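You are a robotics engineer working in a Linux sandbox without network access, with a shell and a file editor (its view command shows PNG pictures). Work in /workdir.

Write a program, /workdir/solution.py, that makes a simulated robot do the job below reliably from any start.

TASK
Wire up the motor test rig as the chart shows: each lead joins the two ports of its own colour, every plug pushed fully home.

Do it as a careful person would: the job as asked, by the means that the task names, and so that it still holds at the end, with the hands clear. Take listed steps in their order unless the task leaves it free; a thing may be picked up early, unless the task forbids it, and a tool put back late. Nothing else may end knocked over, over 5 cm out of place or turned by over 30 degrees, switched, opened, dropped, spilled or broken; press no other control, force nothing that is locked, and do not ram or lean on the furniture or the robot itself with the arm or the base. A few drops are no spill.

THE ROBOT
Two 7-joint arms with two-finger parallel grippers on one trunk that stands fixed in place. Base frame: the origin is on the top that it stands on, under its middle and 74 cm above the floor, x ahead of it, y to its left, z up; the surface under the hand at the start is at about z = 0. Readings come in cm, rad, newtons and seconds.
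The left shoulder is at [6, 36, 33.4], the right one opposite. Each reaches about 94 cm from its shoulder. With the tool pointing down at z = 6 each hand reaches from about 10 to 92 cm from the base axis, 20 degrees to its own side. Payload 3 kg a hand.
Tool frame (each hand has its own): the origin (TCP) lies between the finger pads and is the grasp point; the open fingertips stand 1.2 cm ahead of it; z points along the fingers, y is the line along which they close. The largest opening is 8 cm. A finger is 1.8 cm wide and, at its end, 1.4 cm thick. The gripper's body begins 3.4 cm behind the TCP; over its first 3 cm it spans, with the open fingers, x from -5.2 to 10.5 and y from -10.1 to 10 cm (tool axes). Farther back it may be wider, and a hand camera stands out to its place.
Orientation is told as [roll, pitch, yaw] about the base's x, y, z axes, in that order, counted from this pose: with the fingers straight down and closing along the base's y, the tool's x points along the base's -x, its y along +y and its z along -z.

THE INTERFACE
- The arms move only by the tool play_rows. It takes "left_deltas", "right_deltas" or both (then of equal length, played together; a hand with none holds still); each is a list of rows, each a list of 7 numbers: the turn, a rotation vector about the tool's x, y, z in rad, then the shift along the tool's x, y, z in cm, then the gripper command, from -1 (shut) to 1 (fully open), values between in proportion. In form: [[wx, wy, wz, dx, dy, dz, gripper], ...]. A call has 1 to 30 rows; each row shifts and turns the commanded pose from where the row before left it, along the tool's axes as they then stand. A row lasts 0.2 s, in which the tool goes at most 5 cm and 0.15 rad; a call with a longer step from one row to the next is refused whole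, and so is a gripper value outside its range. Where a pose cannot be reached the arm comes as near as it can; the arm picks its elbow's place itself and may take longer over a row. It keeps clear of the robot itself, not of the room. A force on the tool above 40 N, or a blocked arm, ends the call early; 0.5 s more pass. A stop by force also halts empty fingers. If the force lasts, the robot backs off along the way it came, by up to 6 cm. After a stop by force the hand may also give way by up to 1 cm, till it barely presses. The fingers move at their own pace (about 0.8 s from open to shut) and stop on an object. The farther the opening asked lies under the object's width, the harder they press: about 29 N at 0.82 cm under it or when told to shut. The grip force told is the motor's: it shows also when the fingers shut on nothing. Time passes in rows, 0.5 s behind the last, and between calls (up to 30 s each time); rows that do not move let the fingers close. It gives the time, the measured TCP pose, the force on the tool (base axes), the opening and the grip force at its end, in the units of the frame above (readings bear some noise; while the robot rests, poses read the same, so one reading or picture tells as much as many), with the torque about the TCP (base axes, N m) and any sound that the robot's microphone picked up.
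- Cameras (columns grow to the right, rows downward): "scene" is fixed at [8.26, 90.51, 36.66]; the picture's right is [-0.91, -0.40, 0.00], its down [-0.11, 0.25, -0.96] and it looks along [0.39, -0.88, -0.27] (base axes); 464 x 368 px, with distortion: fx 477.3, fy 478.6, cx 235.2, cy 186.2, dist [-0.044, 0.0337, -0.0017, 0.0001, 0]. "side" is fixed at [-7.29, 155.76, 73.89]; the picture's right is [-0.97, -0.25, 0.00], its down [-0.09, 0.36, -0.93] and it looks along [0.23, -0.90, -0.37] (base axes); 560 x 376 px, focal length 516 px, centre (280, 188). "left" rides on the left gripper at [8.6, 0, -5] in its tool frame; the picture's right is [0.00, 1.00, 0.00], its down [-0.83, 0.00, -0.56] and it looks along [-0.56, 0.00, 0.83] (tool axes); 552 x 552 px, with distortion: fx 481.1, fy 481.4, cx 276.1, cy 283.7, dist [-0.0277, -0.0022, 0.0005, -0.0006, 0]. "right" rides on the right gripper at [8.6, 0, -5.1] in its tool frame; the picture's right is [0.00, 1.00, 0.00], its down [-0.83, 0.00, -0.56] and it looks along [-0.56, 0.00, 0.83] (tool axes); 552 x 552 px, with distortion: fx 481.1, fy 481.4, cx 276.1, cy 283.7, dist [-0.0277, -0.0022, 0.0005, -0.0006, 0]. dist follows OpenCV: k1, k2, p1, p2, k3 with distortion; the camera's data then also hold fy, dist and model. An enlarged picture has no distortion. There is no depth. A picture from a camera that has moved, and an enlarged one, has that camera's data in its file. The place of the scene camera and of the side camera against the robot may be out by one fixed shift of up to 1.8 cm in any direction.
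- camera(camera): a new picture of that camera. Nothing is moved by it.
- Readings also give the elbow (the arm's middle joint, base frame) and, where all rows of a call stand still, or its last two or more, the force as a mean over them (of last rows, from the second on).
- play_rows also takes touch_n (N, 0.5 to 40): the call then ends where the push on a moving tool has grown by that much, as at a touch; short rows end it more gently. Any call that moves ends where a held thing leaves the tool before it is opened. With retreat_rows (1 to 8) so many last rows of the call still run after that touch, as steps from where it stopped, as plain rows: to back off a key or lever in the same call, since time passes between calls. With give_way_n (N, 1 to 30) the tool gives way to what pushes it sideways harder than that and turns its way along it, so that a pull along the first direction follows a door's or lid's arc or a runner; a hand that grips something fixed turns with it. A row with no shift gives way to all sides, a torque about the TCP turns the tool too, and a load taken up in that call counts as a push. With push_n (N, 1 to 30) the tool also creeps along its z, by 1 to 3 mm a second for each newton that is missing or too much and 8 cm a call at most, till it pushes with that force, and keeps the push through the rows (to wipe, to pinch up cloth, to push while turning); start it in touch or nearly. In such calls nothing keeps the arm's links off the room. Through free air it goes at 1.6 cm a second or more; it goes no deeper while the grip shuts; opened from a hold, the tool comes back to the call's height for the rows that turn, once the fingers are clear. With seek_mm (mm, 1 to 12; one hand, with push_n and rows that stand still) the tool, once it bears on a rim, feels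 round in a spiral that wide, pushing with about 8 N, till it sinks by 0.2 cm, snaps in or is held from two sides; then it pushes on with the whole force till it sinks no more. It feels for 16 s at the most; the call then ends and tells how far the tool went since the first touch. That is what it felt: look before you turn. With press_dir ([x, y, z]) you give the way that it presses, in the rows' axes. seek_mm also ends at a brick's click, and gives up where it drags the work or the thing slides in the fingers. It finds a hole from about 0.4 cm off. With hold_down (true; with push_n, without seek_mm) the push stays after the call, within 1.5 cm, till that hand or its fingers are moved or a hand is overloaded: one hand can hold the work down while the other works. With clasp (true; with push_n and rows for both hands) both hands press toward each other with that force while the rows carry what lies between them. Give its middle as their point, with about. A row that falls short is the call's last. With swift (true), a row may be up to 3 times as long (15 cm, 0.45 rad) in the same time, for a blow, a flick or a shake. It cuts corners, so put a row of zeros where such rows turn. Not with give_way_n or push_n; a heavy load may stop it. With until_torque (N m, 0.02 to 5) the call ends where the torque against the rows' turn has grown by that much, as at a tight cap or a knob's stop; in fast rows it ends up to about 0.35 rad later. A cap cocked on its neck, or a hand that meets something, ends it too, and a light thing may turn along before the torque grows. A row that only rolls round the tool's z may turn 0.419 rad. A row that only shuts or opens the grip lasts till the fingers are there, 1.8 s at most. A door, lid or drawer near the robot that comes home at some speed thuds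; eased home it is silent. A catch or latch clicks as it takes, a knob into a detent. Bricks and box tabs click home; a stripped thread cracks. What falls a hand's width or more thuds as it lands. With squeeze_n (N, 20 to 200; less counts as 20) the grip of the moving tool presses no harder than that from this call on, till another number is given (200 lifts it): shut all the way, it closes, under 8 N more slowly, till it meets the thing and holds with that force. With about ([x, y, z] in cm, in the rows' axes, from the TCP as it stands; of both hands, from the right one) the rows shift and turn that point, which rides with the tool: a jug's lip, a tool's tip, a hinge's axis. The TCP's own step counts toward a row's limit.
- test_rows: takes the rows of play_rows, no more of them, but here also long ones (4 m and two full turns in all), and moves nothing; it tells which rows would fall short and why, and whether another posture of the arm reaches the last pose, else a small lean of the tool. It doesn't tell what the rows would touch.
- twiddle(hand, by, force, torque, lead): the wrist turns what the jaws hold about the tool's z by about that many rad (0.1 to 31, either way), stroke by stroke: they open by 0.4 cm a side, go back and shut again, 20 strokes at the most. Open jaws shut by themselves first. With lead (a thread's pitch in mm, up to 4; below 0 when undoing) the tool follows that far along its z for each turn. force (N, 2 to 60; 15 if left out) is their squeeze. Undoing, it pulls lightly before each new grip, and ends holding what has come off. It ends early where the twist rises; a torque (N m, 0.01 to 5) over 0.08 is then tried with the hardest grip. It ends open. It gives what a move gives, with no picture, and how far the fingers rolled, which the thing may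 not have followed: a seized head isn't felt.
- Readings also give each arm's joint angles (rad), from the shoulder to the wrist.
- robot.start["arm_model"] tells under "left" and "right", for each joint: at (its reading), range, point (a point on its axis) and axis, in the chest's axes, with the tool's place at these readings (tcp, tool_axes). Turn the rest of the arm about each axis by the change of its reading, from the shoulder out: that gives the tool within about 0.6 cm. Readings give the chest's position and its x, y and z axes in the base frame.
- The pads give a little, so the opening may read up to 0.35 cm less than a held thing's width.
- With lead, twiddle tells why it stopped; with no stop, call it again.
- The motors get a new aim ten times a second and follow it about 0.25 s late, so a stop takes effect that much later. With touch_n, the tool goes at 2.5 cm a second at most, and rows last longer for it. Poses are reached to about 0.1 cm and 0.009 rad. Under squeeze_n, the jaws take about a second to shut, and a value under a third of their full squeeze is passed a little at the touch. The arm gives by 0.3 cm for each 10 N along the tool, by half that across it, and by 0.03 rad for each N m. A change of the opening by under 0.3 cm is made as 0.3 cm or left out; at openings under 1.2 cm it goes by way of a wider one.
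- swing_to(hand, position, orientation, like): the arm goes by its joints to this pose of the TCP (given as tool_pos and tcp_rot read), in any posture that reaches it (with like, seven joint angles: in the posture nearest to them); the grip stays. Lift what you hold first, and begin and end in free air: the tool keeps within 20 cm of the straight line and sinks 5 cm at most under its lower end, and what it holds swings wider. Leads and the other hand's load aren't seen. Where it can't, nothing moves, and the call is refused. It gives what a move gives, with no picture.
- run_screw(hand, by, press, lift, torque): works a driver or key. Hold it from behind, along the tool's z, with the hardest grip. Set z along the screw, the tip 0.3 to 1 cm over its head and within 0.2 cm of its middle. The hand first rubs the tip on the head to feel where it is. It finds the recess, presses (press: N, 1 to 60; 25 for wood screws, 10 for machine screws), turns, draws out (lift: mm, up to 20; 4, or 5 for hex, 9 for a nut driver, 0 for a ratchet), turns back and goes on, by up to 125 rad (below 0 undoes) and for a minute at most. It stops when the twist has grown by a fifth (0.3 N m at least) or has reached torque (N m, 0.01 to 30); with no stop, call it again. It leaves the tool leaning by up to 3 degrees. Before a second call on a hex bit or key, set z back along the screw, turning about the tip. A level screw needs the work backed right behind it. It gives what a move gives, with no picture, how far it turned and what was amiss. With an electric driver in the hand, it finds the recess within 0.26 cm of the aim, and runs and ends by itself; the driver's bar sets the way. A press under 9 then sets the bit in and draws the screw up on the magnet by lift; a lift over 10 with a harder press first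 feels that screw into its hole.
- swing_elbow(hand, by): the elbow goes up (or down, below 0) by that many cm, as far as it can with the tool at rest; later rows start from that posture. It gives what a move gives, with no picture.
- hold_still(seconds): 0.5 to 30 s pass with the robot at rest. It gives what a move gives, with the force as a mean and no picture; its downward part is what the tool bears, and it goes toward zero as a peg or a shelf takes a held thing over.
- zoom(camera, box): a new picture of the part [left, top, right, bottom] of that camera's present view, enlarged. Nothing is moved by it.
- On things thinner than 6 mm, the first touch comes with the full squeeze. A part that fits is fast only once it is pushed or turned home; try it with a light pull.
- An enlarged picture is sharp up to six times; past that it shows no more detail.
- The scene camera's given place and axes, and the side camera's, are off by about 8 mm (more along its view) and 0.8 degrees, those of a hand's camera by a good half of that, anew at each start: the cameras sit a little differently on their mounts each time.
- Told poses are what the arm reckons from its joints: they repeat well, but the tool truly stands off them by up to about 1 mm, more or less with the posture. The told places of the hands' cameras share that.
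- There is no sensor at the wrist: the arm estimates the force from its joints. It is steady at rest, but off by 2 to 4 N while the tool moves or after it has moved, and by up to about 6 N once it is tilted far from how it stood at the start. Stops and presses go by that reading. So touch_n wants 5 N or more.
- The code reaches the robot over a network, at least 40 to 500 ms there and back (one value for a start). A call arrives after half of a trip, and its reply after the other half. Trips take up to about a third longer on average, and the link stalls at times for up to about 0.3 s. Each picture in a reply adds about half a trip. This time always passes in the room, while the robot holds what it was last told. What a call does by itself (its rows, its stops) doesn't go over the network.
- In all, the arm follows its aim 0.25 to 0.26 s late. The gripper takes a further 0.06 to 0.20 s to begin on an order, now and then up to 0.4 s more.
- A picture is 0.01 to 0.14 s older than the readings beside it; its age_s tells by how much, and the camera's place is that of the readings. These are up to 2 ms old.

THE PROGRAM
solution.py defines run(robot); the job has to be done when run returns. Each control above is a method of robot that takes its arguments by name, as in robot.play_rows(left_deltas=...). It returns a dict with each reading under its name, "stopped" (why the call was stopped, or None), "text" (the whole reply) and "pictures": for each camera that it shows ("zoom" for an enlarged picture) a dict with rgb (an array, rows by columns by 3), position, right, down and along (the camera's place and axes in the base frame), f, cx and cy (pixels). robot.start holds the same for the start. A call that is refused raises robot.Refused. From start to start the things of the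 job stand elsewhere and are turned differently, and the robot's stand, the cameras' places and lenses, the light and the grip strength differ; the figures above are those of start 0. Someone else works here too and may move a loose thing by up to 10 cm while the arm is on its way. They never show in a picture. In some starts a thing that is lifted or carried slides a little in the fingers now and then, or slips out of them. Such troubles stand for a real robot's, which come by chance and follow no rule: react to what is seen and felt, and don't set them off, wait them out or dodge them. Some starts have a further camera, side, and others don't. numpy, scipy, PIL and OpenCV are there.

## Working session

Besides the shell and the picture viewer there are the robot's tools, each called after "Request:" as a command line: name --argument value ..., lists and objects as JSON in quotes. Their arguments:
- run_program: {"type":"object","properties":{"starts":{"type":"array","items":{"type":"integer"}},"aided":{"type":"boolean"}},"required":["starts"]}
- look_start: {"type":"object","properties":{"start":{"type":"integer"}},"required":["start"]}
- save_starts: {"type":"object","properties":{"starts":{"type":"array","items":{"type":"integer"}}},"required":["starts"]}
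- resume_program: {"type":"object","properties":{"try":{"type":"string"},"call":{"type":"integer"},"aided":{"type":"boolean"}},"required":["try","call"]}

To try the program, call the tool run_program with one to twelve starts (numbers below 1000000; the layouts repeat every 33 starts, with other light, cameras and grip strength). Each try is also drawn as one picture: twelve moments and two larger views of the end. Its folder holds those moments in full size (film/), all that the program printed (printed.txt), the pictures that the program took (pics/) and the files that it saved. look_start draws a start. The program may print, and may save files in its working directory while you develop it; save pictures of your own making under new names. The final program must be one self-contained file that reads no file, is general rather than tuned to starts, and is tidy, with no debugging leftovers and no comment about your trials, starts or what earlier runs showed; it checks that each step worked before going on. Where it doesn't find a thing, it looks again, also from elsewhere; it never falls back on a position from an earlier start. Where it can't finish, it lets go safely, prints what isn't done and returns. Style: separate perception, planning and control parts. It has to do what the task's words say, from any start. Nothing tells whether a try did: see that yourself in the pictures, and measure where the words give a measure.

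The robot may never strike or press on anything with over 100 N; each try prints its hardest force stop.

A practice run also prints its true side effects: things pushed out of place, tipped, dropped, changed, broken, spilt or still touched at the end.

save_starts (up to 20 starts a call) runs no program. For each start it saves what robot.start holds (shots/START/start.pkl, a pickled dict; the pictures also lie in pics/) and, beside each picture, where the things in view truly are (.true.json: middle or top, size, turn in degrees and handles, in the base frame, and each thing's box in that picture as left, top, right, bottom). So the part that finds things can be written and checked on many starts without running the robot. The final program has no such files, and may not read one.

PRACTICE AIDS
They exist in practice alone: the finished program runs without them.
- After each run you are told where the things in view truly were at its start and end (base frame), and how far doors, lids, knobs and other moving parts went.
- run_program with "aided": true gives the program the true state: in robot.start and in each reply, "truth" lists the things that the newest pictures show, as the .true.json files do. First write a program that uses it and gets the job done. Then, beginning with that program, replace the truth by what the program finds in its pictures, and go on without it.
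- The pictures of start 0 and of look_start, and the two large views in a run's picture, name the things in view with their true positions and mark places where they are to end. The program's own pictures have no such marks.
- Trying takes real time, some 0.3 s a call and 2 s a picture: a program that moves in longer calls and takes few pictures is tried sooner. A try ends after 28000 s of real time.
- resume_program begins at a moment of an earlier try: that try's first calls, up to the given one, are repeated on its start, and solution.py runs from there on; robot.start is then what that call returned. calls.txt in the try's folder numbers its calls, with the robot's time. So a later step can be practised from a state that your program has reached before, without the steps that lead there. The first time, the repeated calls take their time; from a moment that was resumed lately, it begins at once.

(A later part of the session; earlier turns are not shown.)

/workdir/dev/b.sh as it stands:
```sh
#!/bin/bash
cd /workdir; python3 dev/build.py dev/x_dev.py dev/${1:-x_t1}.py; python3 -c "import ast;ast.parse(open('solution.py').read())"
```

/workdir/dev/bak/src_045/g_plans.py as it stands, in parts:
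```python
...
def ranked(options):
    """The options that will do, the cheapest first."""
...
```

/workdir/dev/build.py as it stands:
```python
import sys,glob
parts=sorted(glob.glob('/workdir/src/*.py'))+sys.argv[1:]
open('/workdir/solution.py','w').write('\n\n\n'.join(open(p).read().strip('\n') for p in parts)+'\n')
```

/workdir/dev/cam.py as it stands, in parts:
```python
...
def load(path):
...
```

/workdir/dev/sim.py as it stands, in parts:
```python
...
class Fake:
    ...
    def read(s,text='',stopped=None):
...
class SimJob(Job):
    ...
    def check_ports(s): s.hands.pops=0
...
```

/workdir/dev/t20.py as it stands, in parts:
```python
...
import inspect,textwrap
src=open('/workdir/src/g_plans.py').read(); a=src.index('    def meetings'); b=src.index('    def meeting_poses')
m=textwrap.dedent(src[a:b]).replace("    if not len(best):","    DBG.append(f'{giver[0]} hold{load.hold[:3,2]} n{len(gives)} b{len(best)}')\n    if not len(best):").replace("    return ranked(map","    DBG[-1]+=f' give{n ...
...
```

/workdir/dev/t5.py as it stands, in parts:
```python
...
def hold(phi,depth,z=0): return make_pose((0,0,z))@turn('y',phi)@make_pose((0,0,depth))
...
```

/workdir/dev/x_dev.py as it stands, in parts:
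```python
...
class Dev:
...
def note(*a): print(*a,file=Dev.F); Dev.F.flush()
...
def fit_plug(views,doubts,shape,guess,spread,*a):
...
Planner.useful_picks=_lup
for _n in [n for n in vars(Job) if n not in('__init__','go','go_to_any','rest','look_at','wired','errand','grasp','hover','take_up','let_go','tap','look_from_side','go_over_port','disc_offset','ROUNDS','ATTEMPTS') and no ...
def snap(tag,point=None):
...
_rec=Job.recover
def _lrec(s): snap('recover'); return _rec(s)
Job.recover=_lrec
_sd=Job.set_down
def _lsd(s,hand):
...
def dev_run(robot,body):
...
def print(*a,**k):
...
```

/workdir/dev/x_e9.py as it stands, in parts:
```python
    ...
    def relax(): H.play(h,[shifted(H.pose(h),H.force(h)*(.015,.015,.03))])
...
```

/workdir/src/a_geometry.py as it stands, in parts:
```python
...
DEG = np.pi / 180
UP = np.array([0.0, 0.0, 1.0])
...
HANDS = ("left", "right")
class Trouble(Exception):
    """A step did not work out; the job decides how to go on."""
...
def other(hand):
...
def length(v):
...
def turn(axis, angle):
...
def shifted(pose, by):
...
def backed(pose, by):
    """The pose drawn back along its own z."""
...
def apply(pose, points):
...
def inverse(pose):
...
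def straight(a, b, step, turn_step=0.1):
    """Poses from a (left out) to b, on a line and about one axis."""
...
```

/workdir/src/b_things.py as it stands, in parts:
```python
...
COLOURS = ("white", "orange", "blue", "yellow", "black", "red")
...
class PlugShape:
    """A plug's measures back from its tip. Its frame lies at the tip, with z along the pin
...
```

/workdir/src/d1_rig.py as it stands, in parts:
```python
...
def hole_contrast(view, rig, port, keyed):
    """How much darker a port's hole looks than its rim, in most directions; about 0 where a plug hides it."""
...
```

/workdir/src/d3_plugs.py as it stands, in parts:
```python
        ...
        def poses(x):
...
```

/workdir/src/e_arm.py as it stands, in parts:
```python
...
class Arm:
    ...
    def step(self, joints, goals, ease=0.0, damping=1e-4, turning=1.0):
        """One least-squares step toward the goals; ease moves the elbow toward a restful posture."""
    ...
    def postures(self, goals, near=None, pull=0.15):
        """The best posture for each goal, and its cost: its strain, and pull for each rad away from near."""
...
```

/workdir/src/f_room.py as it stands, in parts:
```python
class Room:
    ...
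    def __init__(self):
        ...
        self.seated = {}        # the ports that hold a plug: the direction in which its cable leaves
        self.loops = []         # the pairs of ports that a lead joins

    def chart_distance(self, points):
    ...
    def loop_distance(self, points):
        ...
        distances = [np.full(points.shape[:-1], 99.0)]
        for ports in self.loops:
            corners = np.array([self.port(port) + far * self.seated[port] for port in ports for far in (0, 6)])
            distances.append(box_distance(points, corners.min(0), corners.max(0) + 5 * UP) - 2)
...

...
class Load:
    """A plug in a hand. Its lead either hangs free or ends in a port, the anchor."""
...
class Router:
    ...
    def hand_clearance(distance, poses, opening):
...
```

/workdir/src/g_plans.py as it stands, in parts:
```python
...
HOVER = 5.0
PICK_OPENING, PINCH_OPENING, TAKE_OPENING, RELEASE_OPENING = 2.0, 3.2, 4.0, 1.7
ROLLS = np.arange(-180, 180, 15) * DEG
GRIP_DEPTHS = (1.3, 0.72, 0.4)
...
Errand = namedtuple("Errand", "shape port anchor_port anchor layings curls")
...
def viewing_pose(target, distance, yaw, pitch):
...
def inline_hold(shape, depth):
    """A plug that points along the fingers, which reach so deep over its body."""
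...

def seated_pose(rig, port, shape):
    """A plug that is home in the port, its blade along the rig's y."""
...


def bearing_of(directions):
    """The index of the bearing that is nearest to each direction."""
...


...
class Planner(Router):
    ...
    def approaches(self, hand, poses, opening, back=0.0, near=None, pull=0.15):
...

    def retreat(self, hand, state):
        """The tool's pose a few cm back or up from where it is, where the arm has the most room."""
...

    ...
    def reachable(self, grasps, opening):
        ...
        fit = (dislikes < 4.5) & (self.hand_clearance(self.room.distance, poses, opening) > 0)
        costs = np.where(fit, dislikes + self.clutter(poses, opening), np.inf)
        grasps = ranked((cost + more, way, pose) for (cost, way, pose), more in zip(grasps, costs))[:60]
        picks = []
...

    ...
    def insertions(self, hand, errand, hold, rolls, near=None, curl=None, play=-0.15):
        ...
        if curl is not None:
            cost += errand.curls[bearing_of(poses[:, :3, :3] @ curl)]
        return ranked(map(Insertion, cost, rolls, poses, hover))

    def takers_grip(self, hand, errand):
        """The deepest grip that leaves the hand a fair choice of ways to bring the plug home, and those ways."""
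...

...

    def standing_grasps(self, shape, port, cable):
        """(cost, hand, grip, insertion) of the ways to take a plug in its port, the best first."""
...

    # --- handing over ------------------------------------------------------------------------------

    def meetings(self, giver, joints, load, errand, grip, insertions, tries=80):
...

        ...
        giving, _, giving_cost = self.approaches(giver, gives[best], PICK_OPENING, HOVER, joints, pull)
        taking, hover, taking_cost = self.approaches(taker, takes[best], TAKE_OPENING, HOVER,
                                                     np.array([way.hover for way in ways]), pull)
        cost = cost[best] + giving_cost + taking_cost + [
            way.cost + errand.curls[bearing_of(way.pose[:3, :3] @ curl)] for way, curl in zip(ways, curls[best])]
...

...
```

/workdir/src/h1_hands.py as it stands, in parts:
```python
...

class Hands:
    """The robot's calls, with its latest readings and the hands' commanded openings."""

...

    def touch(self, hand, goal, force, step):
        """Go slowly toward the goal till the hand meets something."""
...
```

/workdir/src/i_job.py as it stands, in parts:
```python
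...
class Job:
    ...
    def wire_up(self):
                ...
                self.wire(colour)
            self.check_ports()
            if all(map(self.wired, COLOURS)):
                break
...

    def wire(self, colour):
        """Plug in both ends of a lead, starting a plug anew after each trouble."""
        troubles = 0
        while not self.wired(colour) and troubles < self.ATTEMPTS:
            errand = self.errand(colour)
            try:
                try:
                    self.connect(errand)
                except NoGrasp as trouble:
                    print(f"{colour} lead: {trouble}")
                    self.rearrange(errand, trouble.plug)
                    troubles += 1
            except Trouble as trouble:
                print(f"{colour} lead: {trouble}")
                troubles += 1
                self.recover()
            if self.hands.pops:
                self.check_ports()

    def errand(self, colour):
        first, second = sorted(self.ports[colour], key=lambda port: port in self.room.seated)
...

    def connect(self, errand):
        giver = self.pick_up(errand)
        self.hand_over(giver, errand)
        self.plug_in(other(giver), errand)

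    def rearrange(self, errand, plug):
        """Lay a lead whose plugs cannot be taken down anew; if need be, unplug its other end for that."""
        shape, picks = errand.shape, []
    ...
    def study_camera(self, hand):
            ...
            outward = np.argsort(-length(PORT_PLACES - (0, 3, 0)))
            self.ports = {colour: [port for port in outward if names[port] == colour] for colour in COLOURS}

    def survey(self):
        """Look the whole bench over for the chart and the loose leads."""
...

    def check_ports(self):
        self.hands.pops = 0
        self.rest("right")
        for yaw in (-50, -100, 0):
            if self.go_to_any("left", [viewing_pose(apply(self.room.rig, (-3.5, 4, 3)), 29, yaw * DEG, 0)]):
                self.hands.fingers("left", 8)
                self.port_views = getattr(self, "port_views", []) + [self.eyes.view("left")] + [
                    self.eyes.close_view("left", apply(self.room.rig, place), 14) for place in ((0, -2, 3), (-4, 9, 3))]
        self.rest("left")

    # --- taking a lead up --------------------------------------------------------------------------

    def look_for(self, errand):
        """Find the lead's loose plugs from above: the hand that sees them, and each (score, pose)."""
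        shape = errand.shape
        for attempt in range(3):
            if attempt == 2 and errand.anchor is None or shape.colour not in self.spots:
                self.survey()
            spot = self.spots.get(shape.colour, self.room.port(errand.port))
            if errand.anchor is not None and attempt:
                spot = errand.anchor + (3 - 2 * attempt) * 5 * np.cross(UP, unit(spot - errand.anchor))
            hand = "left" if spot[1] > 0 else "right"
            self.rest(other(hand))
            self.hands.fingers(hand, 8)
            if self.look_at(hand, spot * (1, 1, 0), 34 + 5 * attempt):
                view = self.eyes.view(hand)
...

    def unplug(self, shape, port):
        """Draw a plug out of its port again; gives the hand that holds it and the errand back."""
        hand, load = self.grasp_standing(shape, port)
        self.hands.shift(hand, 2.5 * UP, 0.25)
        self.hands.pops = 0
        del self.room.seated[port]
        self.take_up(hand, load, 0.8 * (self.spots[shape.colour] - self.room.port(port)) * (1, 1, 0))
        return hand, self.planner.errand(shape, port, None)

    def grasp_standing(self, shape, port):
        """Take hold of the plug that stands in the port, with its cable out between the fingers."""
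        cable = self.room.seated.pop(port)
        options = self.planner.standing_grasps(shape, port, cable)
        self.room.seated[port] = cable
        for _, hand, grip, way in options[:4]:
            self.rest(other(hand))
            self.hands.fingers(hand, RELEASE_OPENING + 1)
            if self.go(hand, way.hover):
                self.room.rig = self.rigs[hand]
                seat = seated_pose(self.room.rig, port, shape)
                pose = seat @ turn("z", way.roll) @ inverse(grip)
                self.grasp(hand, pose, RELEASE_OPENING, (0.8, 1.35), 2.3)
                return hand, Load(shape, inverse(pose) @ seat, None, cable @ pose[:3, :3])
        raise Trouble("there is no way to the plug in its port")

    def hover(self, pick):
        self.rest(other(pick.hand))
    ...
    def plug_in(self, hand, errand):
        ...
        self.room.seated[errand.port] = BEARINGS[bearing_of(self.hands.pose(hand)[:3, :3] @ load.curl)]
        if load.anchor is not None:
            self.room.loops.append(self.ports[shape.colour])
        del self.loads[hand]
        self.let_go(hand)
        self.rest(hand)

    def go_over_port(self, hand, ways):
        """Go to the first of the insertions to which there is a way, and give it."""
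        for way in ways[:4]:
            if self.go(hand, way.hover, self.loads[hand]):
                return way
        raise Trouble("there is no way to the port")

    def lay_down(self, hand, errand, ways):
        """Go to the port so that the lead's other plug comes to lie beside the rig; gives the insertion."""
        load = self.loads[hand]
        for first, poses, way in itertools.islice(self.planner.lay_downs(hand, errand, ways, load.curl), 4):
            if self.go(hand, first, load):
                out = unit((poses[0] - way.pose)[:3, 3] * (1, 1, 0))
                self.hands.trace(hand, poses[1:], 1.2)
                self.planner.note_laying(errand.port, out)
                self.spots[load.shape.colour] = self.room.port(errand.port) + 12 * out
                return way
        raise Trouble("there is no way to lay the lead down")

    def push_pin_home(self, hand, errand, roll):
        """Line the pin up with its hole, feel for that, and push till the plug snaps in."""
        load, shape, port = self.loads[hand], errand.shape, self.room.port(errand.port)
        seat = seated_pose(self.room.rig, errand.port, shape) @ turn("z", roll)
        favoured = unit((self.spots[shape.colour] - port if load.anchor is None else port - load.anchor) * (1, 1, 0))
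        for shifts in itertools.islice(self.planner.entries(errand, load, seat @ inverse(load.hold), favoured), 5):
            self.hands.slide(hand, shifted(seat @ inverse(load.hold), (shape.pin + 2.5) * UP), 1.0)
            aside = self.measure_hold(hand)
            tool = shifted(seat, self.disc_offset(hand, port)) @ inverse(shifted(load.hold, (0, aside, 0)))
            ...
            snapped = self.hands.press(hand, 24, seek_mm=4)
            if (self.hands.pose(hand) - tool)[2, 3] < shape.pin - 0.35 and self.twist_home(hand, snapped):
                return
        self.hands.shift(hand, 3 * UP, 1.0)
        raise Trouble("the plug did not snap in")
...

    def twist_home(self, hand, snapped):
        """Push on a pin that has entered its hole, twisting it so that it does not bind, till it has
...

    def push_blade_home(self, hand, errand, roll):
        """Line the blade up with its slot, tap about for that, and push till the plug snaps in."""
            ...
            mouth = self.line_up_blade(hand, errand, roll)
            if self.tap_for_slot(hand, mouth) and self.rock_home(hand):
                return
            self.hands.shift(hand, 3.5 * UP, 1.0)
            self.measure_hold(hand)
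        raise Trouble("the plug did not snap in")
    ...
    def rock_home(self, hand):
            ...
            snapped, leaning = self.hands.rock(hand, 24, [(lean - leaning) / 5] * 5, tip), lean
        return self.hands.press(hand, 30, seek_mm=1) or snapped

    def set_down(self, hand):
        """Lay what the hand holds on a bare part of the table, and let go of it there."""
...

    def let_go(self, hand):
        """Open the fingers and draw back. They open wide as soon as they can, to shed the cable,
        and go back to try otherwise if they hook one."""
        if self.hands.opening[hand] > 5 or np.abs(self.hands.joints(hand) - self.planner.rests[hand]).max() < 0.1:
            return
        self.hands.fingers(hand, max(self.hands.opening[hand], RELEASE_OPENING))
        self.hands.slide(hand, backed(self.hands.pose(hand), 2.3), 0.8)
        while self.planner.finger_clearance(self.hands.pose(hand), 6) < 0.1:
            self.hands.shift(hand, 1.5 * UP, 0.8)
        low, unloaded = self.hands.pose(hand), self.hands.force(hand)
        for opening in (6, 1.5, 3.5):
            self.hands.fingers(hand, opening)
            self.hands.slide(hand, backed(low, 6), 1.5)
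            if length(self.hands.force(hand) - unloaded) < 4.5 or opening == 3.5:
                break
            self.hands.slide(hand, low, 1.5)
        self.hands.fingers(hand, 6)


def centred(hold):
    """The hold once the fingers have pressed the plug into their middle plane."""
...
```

```bash
cd /workdir && python3 - <<'E'
import re
def sub(path,a,b,n=1):
    s=open(path).read(); assert s.count(a)>=1,(path,a); open(path,'w').write(s.replace(a,b,n))
J='src/i_job.py'; G='src/g_plans.py'; H='src/h1_hands.py'
s=open(J).read()
# check_ports
a=s.index('    def check_ports(self):'); b=s.index('    # --- taking a lead up')
s=s[:a]+'''    def check_ports(self):
        """See which ports hold a plug, and push on the plugs that may not be home."""
        self.hands.pops, self.room.rig, views = 0, self.rigs["left"], []
        self.rest("right")
        self.hands.fingers("left", 8)
        middle = apply(self.room.rig, (-3.5, 4, 3))
        for yaw in np.array((0, -50, -100)) * DEG:
            if self.go_to_any("left", [viewing_pose(middle, far, yaw, 0) for far in (29, 35)], (0, 1)):
                views.append(self.eyes.view("left"))
        self.rest("left")
        for colour, ports in self.ports.items():
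            shape = PlugShape(colour)
            for port in ports if views else ():
                rise, fit = standing_plug(views, self.rigs["left"], port, shape)
                if fit == 0:
                    self.note_empty(shape, port)
                elif rise > 0.4 if port in self.room.seated else fit > 0.55:
                    self.push_again(shape, port, rise)

    def note_empty(self, shape, port):
        if port in self.room.seated:
            print(f"{shape.colour} lead: a plug is out of its port again")
            self.spots[shape.colour] = self.room.port(port) + 4 * self.room.seated.pop(port)

'''+s[b:]
a=s.index('    def wire(self, colour):'); b=s.index('    def errand(self, colour):')
s=s[:a]+'''    def wire(self, colour):
        """Plug in both ends of a lead, starting a plug anew after each trouble."""
        troubles = 0
        while not self.wired(colour) and troubles < self.ATTEMPTS:
            worked = self.attempt(self.connect, self.errand(colour))
            troubles += not worked
            if self.hands.pops or not worked:
                self.attempt(self.check_ports)

    def attempt(self, step, *arguments):
        """Tells whether the step worked; if not, the hands are empty and back again."""
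        try:
            step(*arguments)
            return True
        except Trouble as trouble:
            print(trouble)
            self.recover()
            return False

'''+s[b:]
s=s.replace('''    def connect(self, errand):
        giver = self.pick_up(errand)
''','''    def connect(self, errand):
        try:
            giver = self.pick_up(errand)
        except NoGrasp as trouble:
            self.rearrange(errand, trouble.plug)
            raise
''')
s=s.replace('''            self.check_ports()
            if all(map(self.wired, COLOURS)):''','''            self.attempt(self.check_ports)
            if all(map(self.wired, COLOURS)):''')
# standing plugs
a=s.index('    def unplug(self, shape, port):'); b=s.index('    def hover(self, pick):')
s=s[:a]+'''    def unplug(self, shape, port):
        """Draw a plug out of its port again; gives the hand that holds it and the errand back."""
        hand, grip, roll = self.go_over_plug(shape, port)
        seat = seated_pose(self.room.rig, port, shape)
        pose = seat @ turn("z", roll) @ inverse(grip)
        self.grasp(hand, pose, RELEASE_OPENING, (0.8, 1.35), 2.3)
        self.loads[hand] = load = Load(shape, inverse(pose) @ seat, None, self.room.seated.pop(port) @ pose[:3, :3])
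        self.hands.shift(hand, 2.5 * UP, 0.25)
        self.hands.pops = 0
        self.take_up(hand, load, 0.8 * (self.spots[shape.colour] - self.room.port(port)) * (1, 1, 0))
        return hand, self.planner.errand(shape, port, None)

    def go_over_plug(self, shape, port):
        """Bring a hand over a plug in its port, so that the cable will run out between the fingers.
        Gives the hand, its grip to be, and its roll about the plug."""
        for _, hand, grip, way in self.planner.standing_grasps(shape, port)[:4]:
            self.rest(other(hand))
            self.hands.fingers(hand, RELEASE_OPENING + 1)
            if self.go(hand, way.hover):
                self.room.rig = self.rigs[hand]
                return hand, grip, way.roll
        raise Trouble("there is no way to the plug in its port")

'''+s[b:]
s=s.replace('''        if load.anchor is not None:
            self.room.loops.append(self.ports[shape.colour])
        del self.loads[hand]
        self.let_go(hand)
        self.rest(hand)
''','''        del self.loads[hand]
        self.hands.fingers(hand, RELEASE_OPENING)
        pose = self.hands.pose(hand)
        self.hands.play(hand, straight(pose, backed(pose, 2), 0.7))
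        self.push_on_shoulder(hand, shape, errand.port)

    def push_again(self, shape, port, rise):
        self.room.seated.setdefault(port, np.zeros(3))
        self.push_on_shoulder(self.go_over_plug(shape, port)[0], shape, port, rise)

    def push_on_shoulder(self, hand, shape, port, rise=0.0):
        """Push a plug fully home with the fingertips on its shoulder, feel that it is, and leave it."""
        seat = seated_pose(self.room.rig, port, shape)
        axes = (inverse(seat) @ self.hands.pose(hand))[:2, :2]
        home = seat @ turn("z", np.arctan2(-axes[0, 1], axes[1, 1])) @ inverse(inline_hold(shape, -SHOULDER_GAP))
        self.hands.opening[hand] = RELEASE_OPENING
        self.hands.play(hand, straight(self.hands.pose(hand), shifted(home, (0.45 + rise) * UP), 0.7))
        self.hands.fingers(hand, NECK_OPENING)
        for force in (12, 20):
            self.hands.press(hand, force)
            height = (self.hands.pose(hand) - home)[2, 3]
            if height < 0.12:
                break
        self.note_height(port, height)
        self.hands.relax(hand)
        self.let_go(hand)
        self.rest(hand)

    def note_height(self, port, height):
        pass
''')
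a=s.index('    def twist_home(self, hand, snapped):'); b=s.index('    def push_blade_home(')
s=s[:a]+'''    def twist_home(self, hand):
        """Push on a pin that binds in its hole, twisting it to and fro; tells whether it snapped in."""
        tip = self.loads[hand].hold[:3, 3]
        spins = self.planner.twisting(hand, self.hands.joints(hand), self.hands.pose(hand), tip)
        return any(self.hands.rock(hand, 25, spins, tip) for _ in range(2))

'''+s[b:]
s=s.replace('''            if (self.hands.pose(hand) - tool)[2, 3] < shape.pin - 0.35 and self.twist_home(hand, snapped):
                return
''','''            if (self.hands.pose(hand) - tool)[2, 3] < shape.pin - 0.35 and (snapped or self.twist_home(hand)):
                return
            self.hands.relax(hand)
''')
s=s.replace('''            if self.tap_for_slot(hand, mouth) and self.rock_home(hand):
                return
''','''            if self.tap_for_slot(hand, mouth) and self.rock_home(hand):
                return
            self.hands.relax(hand)
''')
s=s.replace('''        return self.hands.press(hand, 30, seek_mm=1) or snapped

    def set_down''','''        return snapped or self.hands.press(hand, 30, seek_mm=1)

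    def set_down''')
s=s.replace('''        del self.loads[hand]
        self.hands.fingers(hand, RELEASE_OPENING)
        pose =''','''        del self.loads[hand]
        self.hands.relax(hand)
        self.hands.fingers(hand, RELEASE_OPENING)
        pose =''')
a=s.index('    def let_go(self, hand):'); b=s.index('def centred(hold):')
s=s[:a]+'''    def let_go(self, hand):
        """Open the fingers a little and draw them off the cable; if they hook one, go back and open them otherwise."""
        if self.hands.opening[hand] > 5 or np.abs(self.hands.joints(hand) - self.planner.rests[hand]).max() < 0.1:
            return
        self.hands.fingers(hand, max(self.hands.opening[hand], RELEASE_OPENING))
        way = self.planner.withdrawal(hand, self.hands.joints(hand), self.hands.pose(hand))
        self.hands.play(hand, way[:2])
        unloaded = self.hands.force(hand)
        for opening in (3.5, 1.3, None):
            self.hands.play(hand, way[2:])
            if opening is None or length(self.hands.force(hand) - unloaded) < 4.5:
                break
            self.hands.play(hand, way[:0:-1])
            self.hands.fingers(hand, opening)
        self.hands.fingers(hand, 6)


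'''+s[b:]
s=s.replace('''            self.ports = {colour: [port for port in outward if names[port] == colour] for colour in COLOURS}
''','''            self.ports = {colour: [port for port in outward if names[port] == colour] for colour in COLOURS}
            self.room.pairs = list(self.ports.values())
''')
open(J,'w').write(s)

sub('src/f_room.py','''        self.loops = []         # the pairs of ports that a lead joins
''','''        self.pairs = []         # the pairs of ports that a lead is to join
''')
sub('src/f_room.py','''        for ports in self.loops:
''','''        for ports in (ports for ports in self.pairs if set(ports) <= set(self.seated)):
''')
sub(H,'''    def touch(self, hand''','''    def relax(self, hand):
        """Give way to the force on the tool, by as much as the arm has been bent by it."""
        self.play(hand, shifted(self.pose(hand), self.force(hand) * ARM_GIVE)[None])

    def touch(self, hand''')
sub(H,'''class Hands:''','''ARM_GIVE = np.array([0.015, 0.015, 0.03])       # cm for each newton on a tool that points down


class Hands:''')
sub(G,'''ROLLS = np''','''NECK_OPENING, SHOULDER_GAP = 0.7, 0.25       # fingers at this opening come to rest so far behind a plug's body
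ROLLS = np''')
sub(G,'''    def retreat(self, hand, state):''','''    def withdrawal(self, hand, joints, pose):
        """Poses that draw the fingers back from a plug and well clear of its cable, as far as the arm can go."""
        way = straight(pose, backed(pose, 11), 1.1)
        return way[:max(len(self.follows(hand, joints, way)), 4)]

    def retreat(self, hand, state):''')
s=open(G).read()
a=s.index('    def standing_grasps('); b=s.index('    # --- handing over')
s=s[:a]+'''    def standing_grasps(self, shape, port):
        """(cost, hand, grip, insertion) of the ways to take a plug in its port, the best first."""
        errand, options, cable = Errand(shape, port, *[None] * 4), [], self.room.seated.pop(port)
        for hand in HANDS:
            grip, insertions = self.takers_grip(hand, errand) or (None, ())
            options += [(way.cost + 4 * abs(way.pose[:3, 1] @ cable), hand, grip, way) for way in insertions]
        self.room.seated[port] = cable
        return ranked(options)

'''+s[b:]
s=s.replace('''            cost += errand.curls[bearing_of(poses[:, :3, :3] @ curl)]
        return''','''            cost += errand.curls[bearing_of(poses[:, :3, :3] @ curl)] + self.winding(hand, near, hover, curl, errand)
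        return''')
s=s.replace('''    def takers_grip(self, hand, errand):''','''    def winding(self, hand, starts, goals, curls, errand):
        """The cost of winding a cable that leads to the anchor round the fingers, on each way between postures."""
        if errand.anchor is None:
            return 0.0
        ways = np.linspace(starts + 0 * goals, goals, 16)
        anchors = apply(inverse(self.arms[hand].poses(ways.reshape(-1, 7))), errand.anchor + 3 * UP)
        angles = np.angle((anchors @ (1, 1j, 0)).reshape(len(ways), -1) / (curls @ (1, 1j, 0)))
        return 1.5 * np.maximum(np.abs(np.unwrap(angles, axis=0)[-1]) - 100 * DEG, 0)

    def takers_grip(self, hand, errand):''')
s=s.replace('''        taking, hover, taking_cost = self.approaches(taker, takes[best], TAKE_OPENING, HOVER,
                                                     np.array([way.hover for way in ways]), pull)
''','''        goals = np.array([way.hover for way in ways])
        taking, hover, taking_cost = self.approaches(taker, takes[best], TAKE_OPENING, HOVER, goals, pull)
        taking_cost += self.winding(taker, taking, goals, curls[best], errand)
''')
s=s.replace('''        costs = np.where(fit, dislikes + self.clutter(poses, opening), np.inf)
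''','''        loops = np.maximum(-self.hand_clearance(self.room.loop_distance, poses, opening), 0)
        costs = np.where(fit, dislikes + self.clutter(poses, opening) + 0.4 * loops, np.inf)
''')
# seated_pose moves to the things
a=s.index('def seated_pose('); b=s.index('def bearing_of(')
sp=s[a:b]; s=s[:a]+s[b:]
open(G,'w').write(s)
open('src/b_things.py','a').write('\n\n'+sp.rstrip()+'\n')
open('src/d3_plugs.py','a').write('''

def standing_plug(views, rig, port, shape):
    """How high over its seat a plug stands in the port, and the share of its outline that fits;
    that is 0 where a view shows the open hole."""
    if max(hole_contrast(view, rig, port, shape.keyed) for view in views) > 0.65:
        return 0.0, 0.0
    seat = seated_pose(rig, port, shape)
    pose, fits = max((fit_plug(views, [0.03] * len(views), shape, shifted(seat, rise * UP),
                               (0.05, 0.05, 0.3, 0.03, 0.03), 0.0, (0.2, 0.12, 0.1)) for rise in (0, 0.5, 1)),
                     key=lambda result: sum(result[1]))
    return (pose - seat)[2, 3], np.mean(fits) + 1e-3
''')
E
cat >> dev/x_dev.py <<'E'
_sp=standing_plug
def standing_plug(views,rig,port,shape):
    r=_sp(views,rig,port,shape)
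    if not getattr(Dev.job,'port_views',None) or Dev.job.port_views[-1] is not views[-1]: Dev.job.port_views=getattr(Dev.job,'port_views',[])+list(views)
    if r[1]: note('   port',port,np.round(r,2),'' if port in Dev.job.room.seated else 'NOT SEATED')
    return r
def _lnh(s,port,h):
    Dev.heights=getattr(Dev,'heights',[])+[(int(port),round(float(h),2))]; note('   HEIGHT',port,round(h,2),'w',s.hands.width('left'),s.hands.width('right'))
Job.note_height=_lnh
E
cat dev/sims.sh; grep -n "loops\b" dev/sim.py dev/st*.py src/*.py | head
```

```text
#!/bin/bash
cd /workdir; export OMP_NUM_THREADS=1 OPENBLAS_NUM_THREADS=1
printf '%s\n' "$@" | xargs -P2 -n1 python3 dev/sim.py 2>&1 | sed -e 's/there is no way to the/NW/g; s/arm found no way back/NB/g; s/   set down/ sd/g; s/hand did not get there/NT/g; s/the //g' | cut -c1-420 | sort -n
src/g_plans.py:220:        loops = np.maximum(-self.hand_clearance(self.room.loop_distance, poses, opening), 0)
src/g_plans.py:221:        costs = np.where(fit, dislikes + self.clutter(poses, opening) + 0.4 * loops, np.inf)
src/g_plans.py:390:            loops = self.hand_clearance(self.room.loop_distance, poses, opening)
src/g_plans.py:392:                column[best] += np.where(room > 0.5, 0.3 * np.maximum(2 - room, 0) + 0.25 * np.maximum(-loops, 0), np.inf)
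```

```bash
cd /workdir && cat dev/sim.py | cut -c1-220
```

```text
exec(open('/workdir/dev/env.py').read())
import io,contextlib,traceback,collections
class Fake:
    class Refused(Exception): pass
    def __init__(s,k):
        s.start=start(k); s.arms={h:Arm(s.start,h) for h in HANDS}; s.q={h:np.array(s.start[h+'_joint angles']) for h in HANDS}; s.w={h:8. for h in HANDS}; s.n=0
    def read(s,text='',stopped=None):
        r=dict(text=text,stopped=stopped); s.n+=1
        for h in HANDS:
            P=s.arms[h].poses(s.q[h][None])[0]
            r.update({h+'_tool_pos':P[:3,3],h+'_tcp_rot':Rotation.from_matrix(P[:3,:3]@TOOL_DOWN).as_euler('xyz'),h+'_joint angles':s.q[h].copy(),h+'_grip_width':s.w[h],h+'_ft_force':[0,0,0]})
        return r
    def swing_to(s,hand,like,**k): s.q[hand]=np.array(like); return s.read()
    def play_rows(s,**k):
        h='left' if 'left_deltas' in k else 'right'; A=s.arms[h]; P=A.poses(s.q[h][None])[0]
        for r in k[h+'_deltas']:
            P=P@make_pose(r[3:6],Rotation.from_rotvec(r[:3]).as_matrix()); s.q[h]=np.clip(A.follow(s.q[h][None],P)[0][0],A.low,A.high); s.w[h]=max((r[6]+1)*4,1.05)
        if k.get('seek_mm')==4: s.q[h]=A.follow(s.q[h][None],shifted(P,-1.78*UP))[0][0]
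        return s.read('heard: snap' if 'push_n' in k else '')
class SimJob(Job):
    def __init__(s,k,seed=0):
        s.k=k; s.rng=np.random.default_rng(seed*100+k); Job.__init__(s,Fake(k)); s.eyes.close_view=s.eyes.grip_view=lambda *a:None
        C=pickle.load(open(f'/workdir/dev/cache/{k}.pkl','rb')); s.room.rig=C['rig']; s.room.chart=C['chart']; s.rigs={h:C['rig'] for h in HANDS}
        s.floor.seen=C['seen']; s.floor.shares=C['shares']; s.true=C['sighted']
        for c in('black','white'): s.floor.shares[c]*=s.room.rig_distance(s.floor.points)>0.6
        outward=np.argsort(-length(PORT_PLACES-(0,3,0))); s.ports={c:[p for p in outward if PORTS[p][0]==c] for c in COLOURS}
        s.spots={c:PlugShape(c).centre(s.true[c][0][1]) for c in COLOURS}; s.log=[]
    def study_rig(s):
        for h in HANDS: s.hands.robot.q[h]=s.planner.rests[h]
        s.hands.reading=s.hands.robot.read()
    def survey(s): pass
    def check_ports(s): s.hands.pops=0
    def look_for(s,e):
        spot=s.spots[e.shape.colour]; hand='left' if spot[1]>0 else 'right'; s.rest(other(hand)); s.hands.fingers(hand,8)
        if not s.look_at(hand,spot*(1,1,0),34): print('no look',spot)
        return hand,s.true[e.shape.colour]
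    def measure_hold(s,*a): return 0
    def scatter(s,shape,port,ang):
        foot=s.room.port(port)*(1,1,0)
        for _ in range(50):
            a=ang+s.rng.uniform(-35,35)*DEG; r=np.clip(s.rng.normal(11.5,2),6,16); m=foot+r*flat(a); sl=s.rng.uniform(0,33)*DEG*(s.rng.random()<.5)
            m[2]=s.room.floor_height(m)+.55+2.2*np.sin(sl); p=lying_poses(m,[a+s.rng.normal(0,.5)],shape,sl*SL)[0]@turn('z',s.rng.uniform(0,np.pi)*shape.keyed)
            if s.room.distance(shape.points(p,0.3,2,4)).min()>0.1: break
        s.true[shape.colour]=[(1,p)]; s.spots[shape.colour]=m
    def lay_down(s,hand,e,ways):
        w=Job.lay_down(s,hand,e,ways)
        if w is not None:
            d=s.spots[e.shape.colour]-s.room.port(e.port); ang=np.arctan2(d[1],d[0]); s.log.append((e.shape.colour,round(ang/DEG)%360)); s.scatter(e.shape,e.port,ang)
        return w
    def set_down(s,hand):
        load=s.loads.get(hand); Job.set_down(s,hand)
        if load:
            c=load.shape.colour; m=s.spots[c]*(1,1,0); print('  set down',c,m[:2].round())
            if load.anchor is None:
                a=s.rng.uniform(0,6.3); s.true[c]=[(1,lying_poses(m+d*flat(a+1.57)+.55*UP,[a],load.shape)[0]) for d in(-2,2)]
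            else:
                d=m-load.anchor; s.scatter(load.shape,[p for p in s.ports[c] if p in s.room.seated][0],np.arctan2(d[1],d[0]))
SL=1 if lying_poses(np.zeros(3),[0.],PlugShape('red'),.3)[0][2,2]<0 else -1
fit_plug=lambda v,d,sh,g,*a:(g,[1])
track_plug=lambda v,d,sh,h,s:(h,1)
locate_resting_plug=lambda v,sh,g,room:(g,1)
resting_roll=lambda *a:0.
track_blade=lambda V,sh,h:(h,1)
locate_discs=lambda v,p,r:p
def simulate(k,seed=0):
    t=time.process_time(); j=SimJob(k,seed); o=io.StringIO(); j.ROUNDS=1
    with contextlib.redirect_stdout(o):
        try: j.wire_up()
        except Exception: traceback.print_exc(file=o)
    return j,o.getvalue().splitlines(),time.process_time()-t
if __name__=='__main__' and sys.argv[0].endswith('sim.py'):
    for a in sys.argv[1:]:
        k,_,seed=a.partition(':'); j,L,t=simulate(int(k),int(seed or 0))
        print(a,len(j.room.seated),f'{t:.0f}s',' '.join(f'{c[:2]}{b}' for c,b in j.log),'|',' / '.join(l.replace(' lead','').replace('no plug can be taken where it lies','NG').replace('the hands cannot meet','MEET') for 
```

```bash
cd /workdir && python3 - <<'E'
J='src/i_job.py'; s=open(J).read()
s=s.replace('self.attempt(self.connect, self.errand(colour))','self.attempt(f"{colour} lead", self.connect, self.errand(colour))')
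s=s.replace('self.attempt(self.check_ports)','self.attempt("ports", self.check_ports)')
s=s.replace('def attempt(self, step, *arguments):','def attempt(self, subject, step, *arguments):')
s=s.replace('''        except Trouble as trouble:
            print(trouble)
            self.recover()
            return False''','''        except Trouble as trouble:
            print(f"{subject}: {trouble}")
            self.recover()
            return False''')
open(J,'w').write(s)
s=open('dev/sim.py').read()
s=s.replace("; s.log=[]","; s.log=[]; s.room.pairs=list(s.ports.values())")
open('dev/sim.py','w').write(s)
s=open('dev/x_dev.py').read()
s=s.replace("'disc_offset','ROUNDS'","'disc_offset','attempt','note_height','note_empty','ROUNDS'")
s=s.replace("def _lrec(s): snap('recover'); return _rec(s)","def _lrec(s):\n    if any(np.abs(s.hands.joints(h)-s.planner.rests[h]).max()>.1 for h in HANDS): snap('recover')\n    return _rec(s)")
open('dev/x_dev.py','w').write(s)
E
cat > dev/x_t1.py <<'E'
_print=print; Dev.msgs=[]
def print(*a,**k):
    if 'file' in k: return _print(*a,**k)
    m=' '.join(map(str,a)); note('TROUBLE',m); Dev.msgs.append(f'#{Dev.n} '+m.replace(' lead:',':').replace('the ','').replace('no plug can be taken where it lies','NG').split('; commanded')[0][:60])
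def run(robot):
    def body(job):
        job.ROUNDS=2; job.ATTEMPTS=4; job.wire_up()
    dev_run(robot,body)
    _print(len(Dev.job.room.seated),'cpu',round(time.process_time()),' / '.join(Dev.msgs)[:700],[h for h in getattr(Dev,'heights',[]) if abs(h[1])>.12])
E
time dev/sims.sh 0 5 9 12
```

```text
0 12 43s wh210 or200 bl210 ye240 bl70 re180 | sd blue [ 27. -13.] / blue: NG / sd red [22.  7.] / red: NG / sd red [22. 13.] / red: NG / sd red [26. 23.] / red: NG
5 12 35s wh200 or150 bl240 ye250 bl180 re90 | sd orange [ 33. -20.] / orange: NG
9 12 37s wh220 or220 bl220 ye250 bl80 re220 | 
12 12 34s wh210 or200 bl210 ye230 bl80 re180 | sd white [24.  9.] / white: NG
real	1m17.527s
user	2m29.020s
sys	0m0.723s
```

```bash
cd /workdir && dev/b.sh
```

```text
(no output)
```

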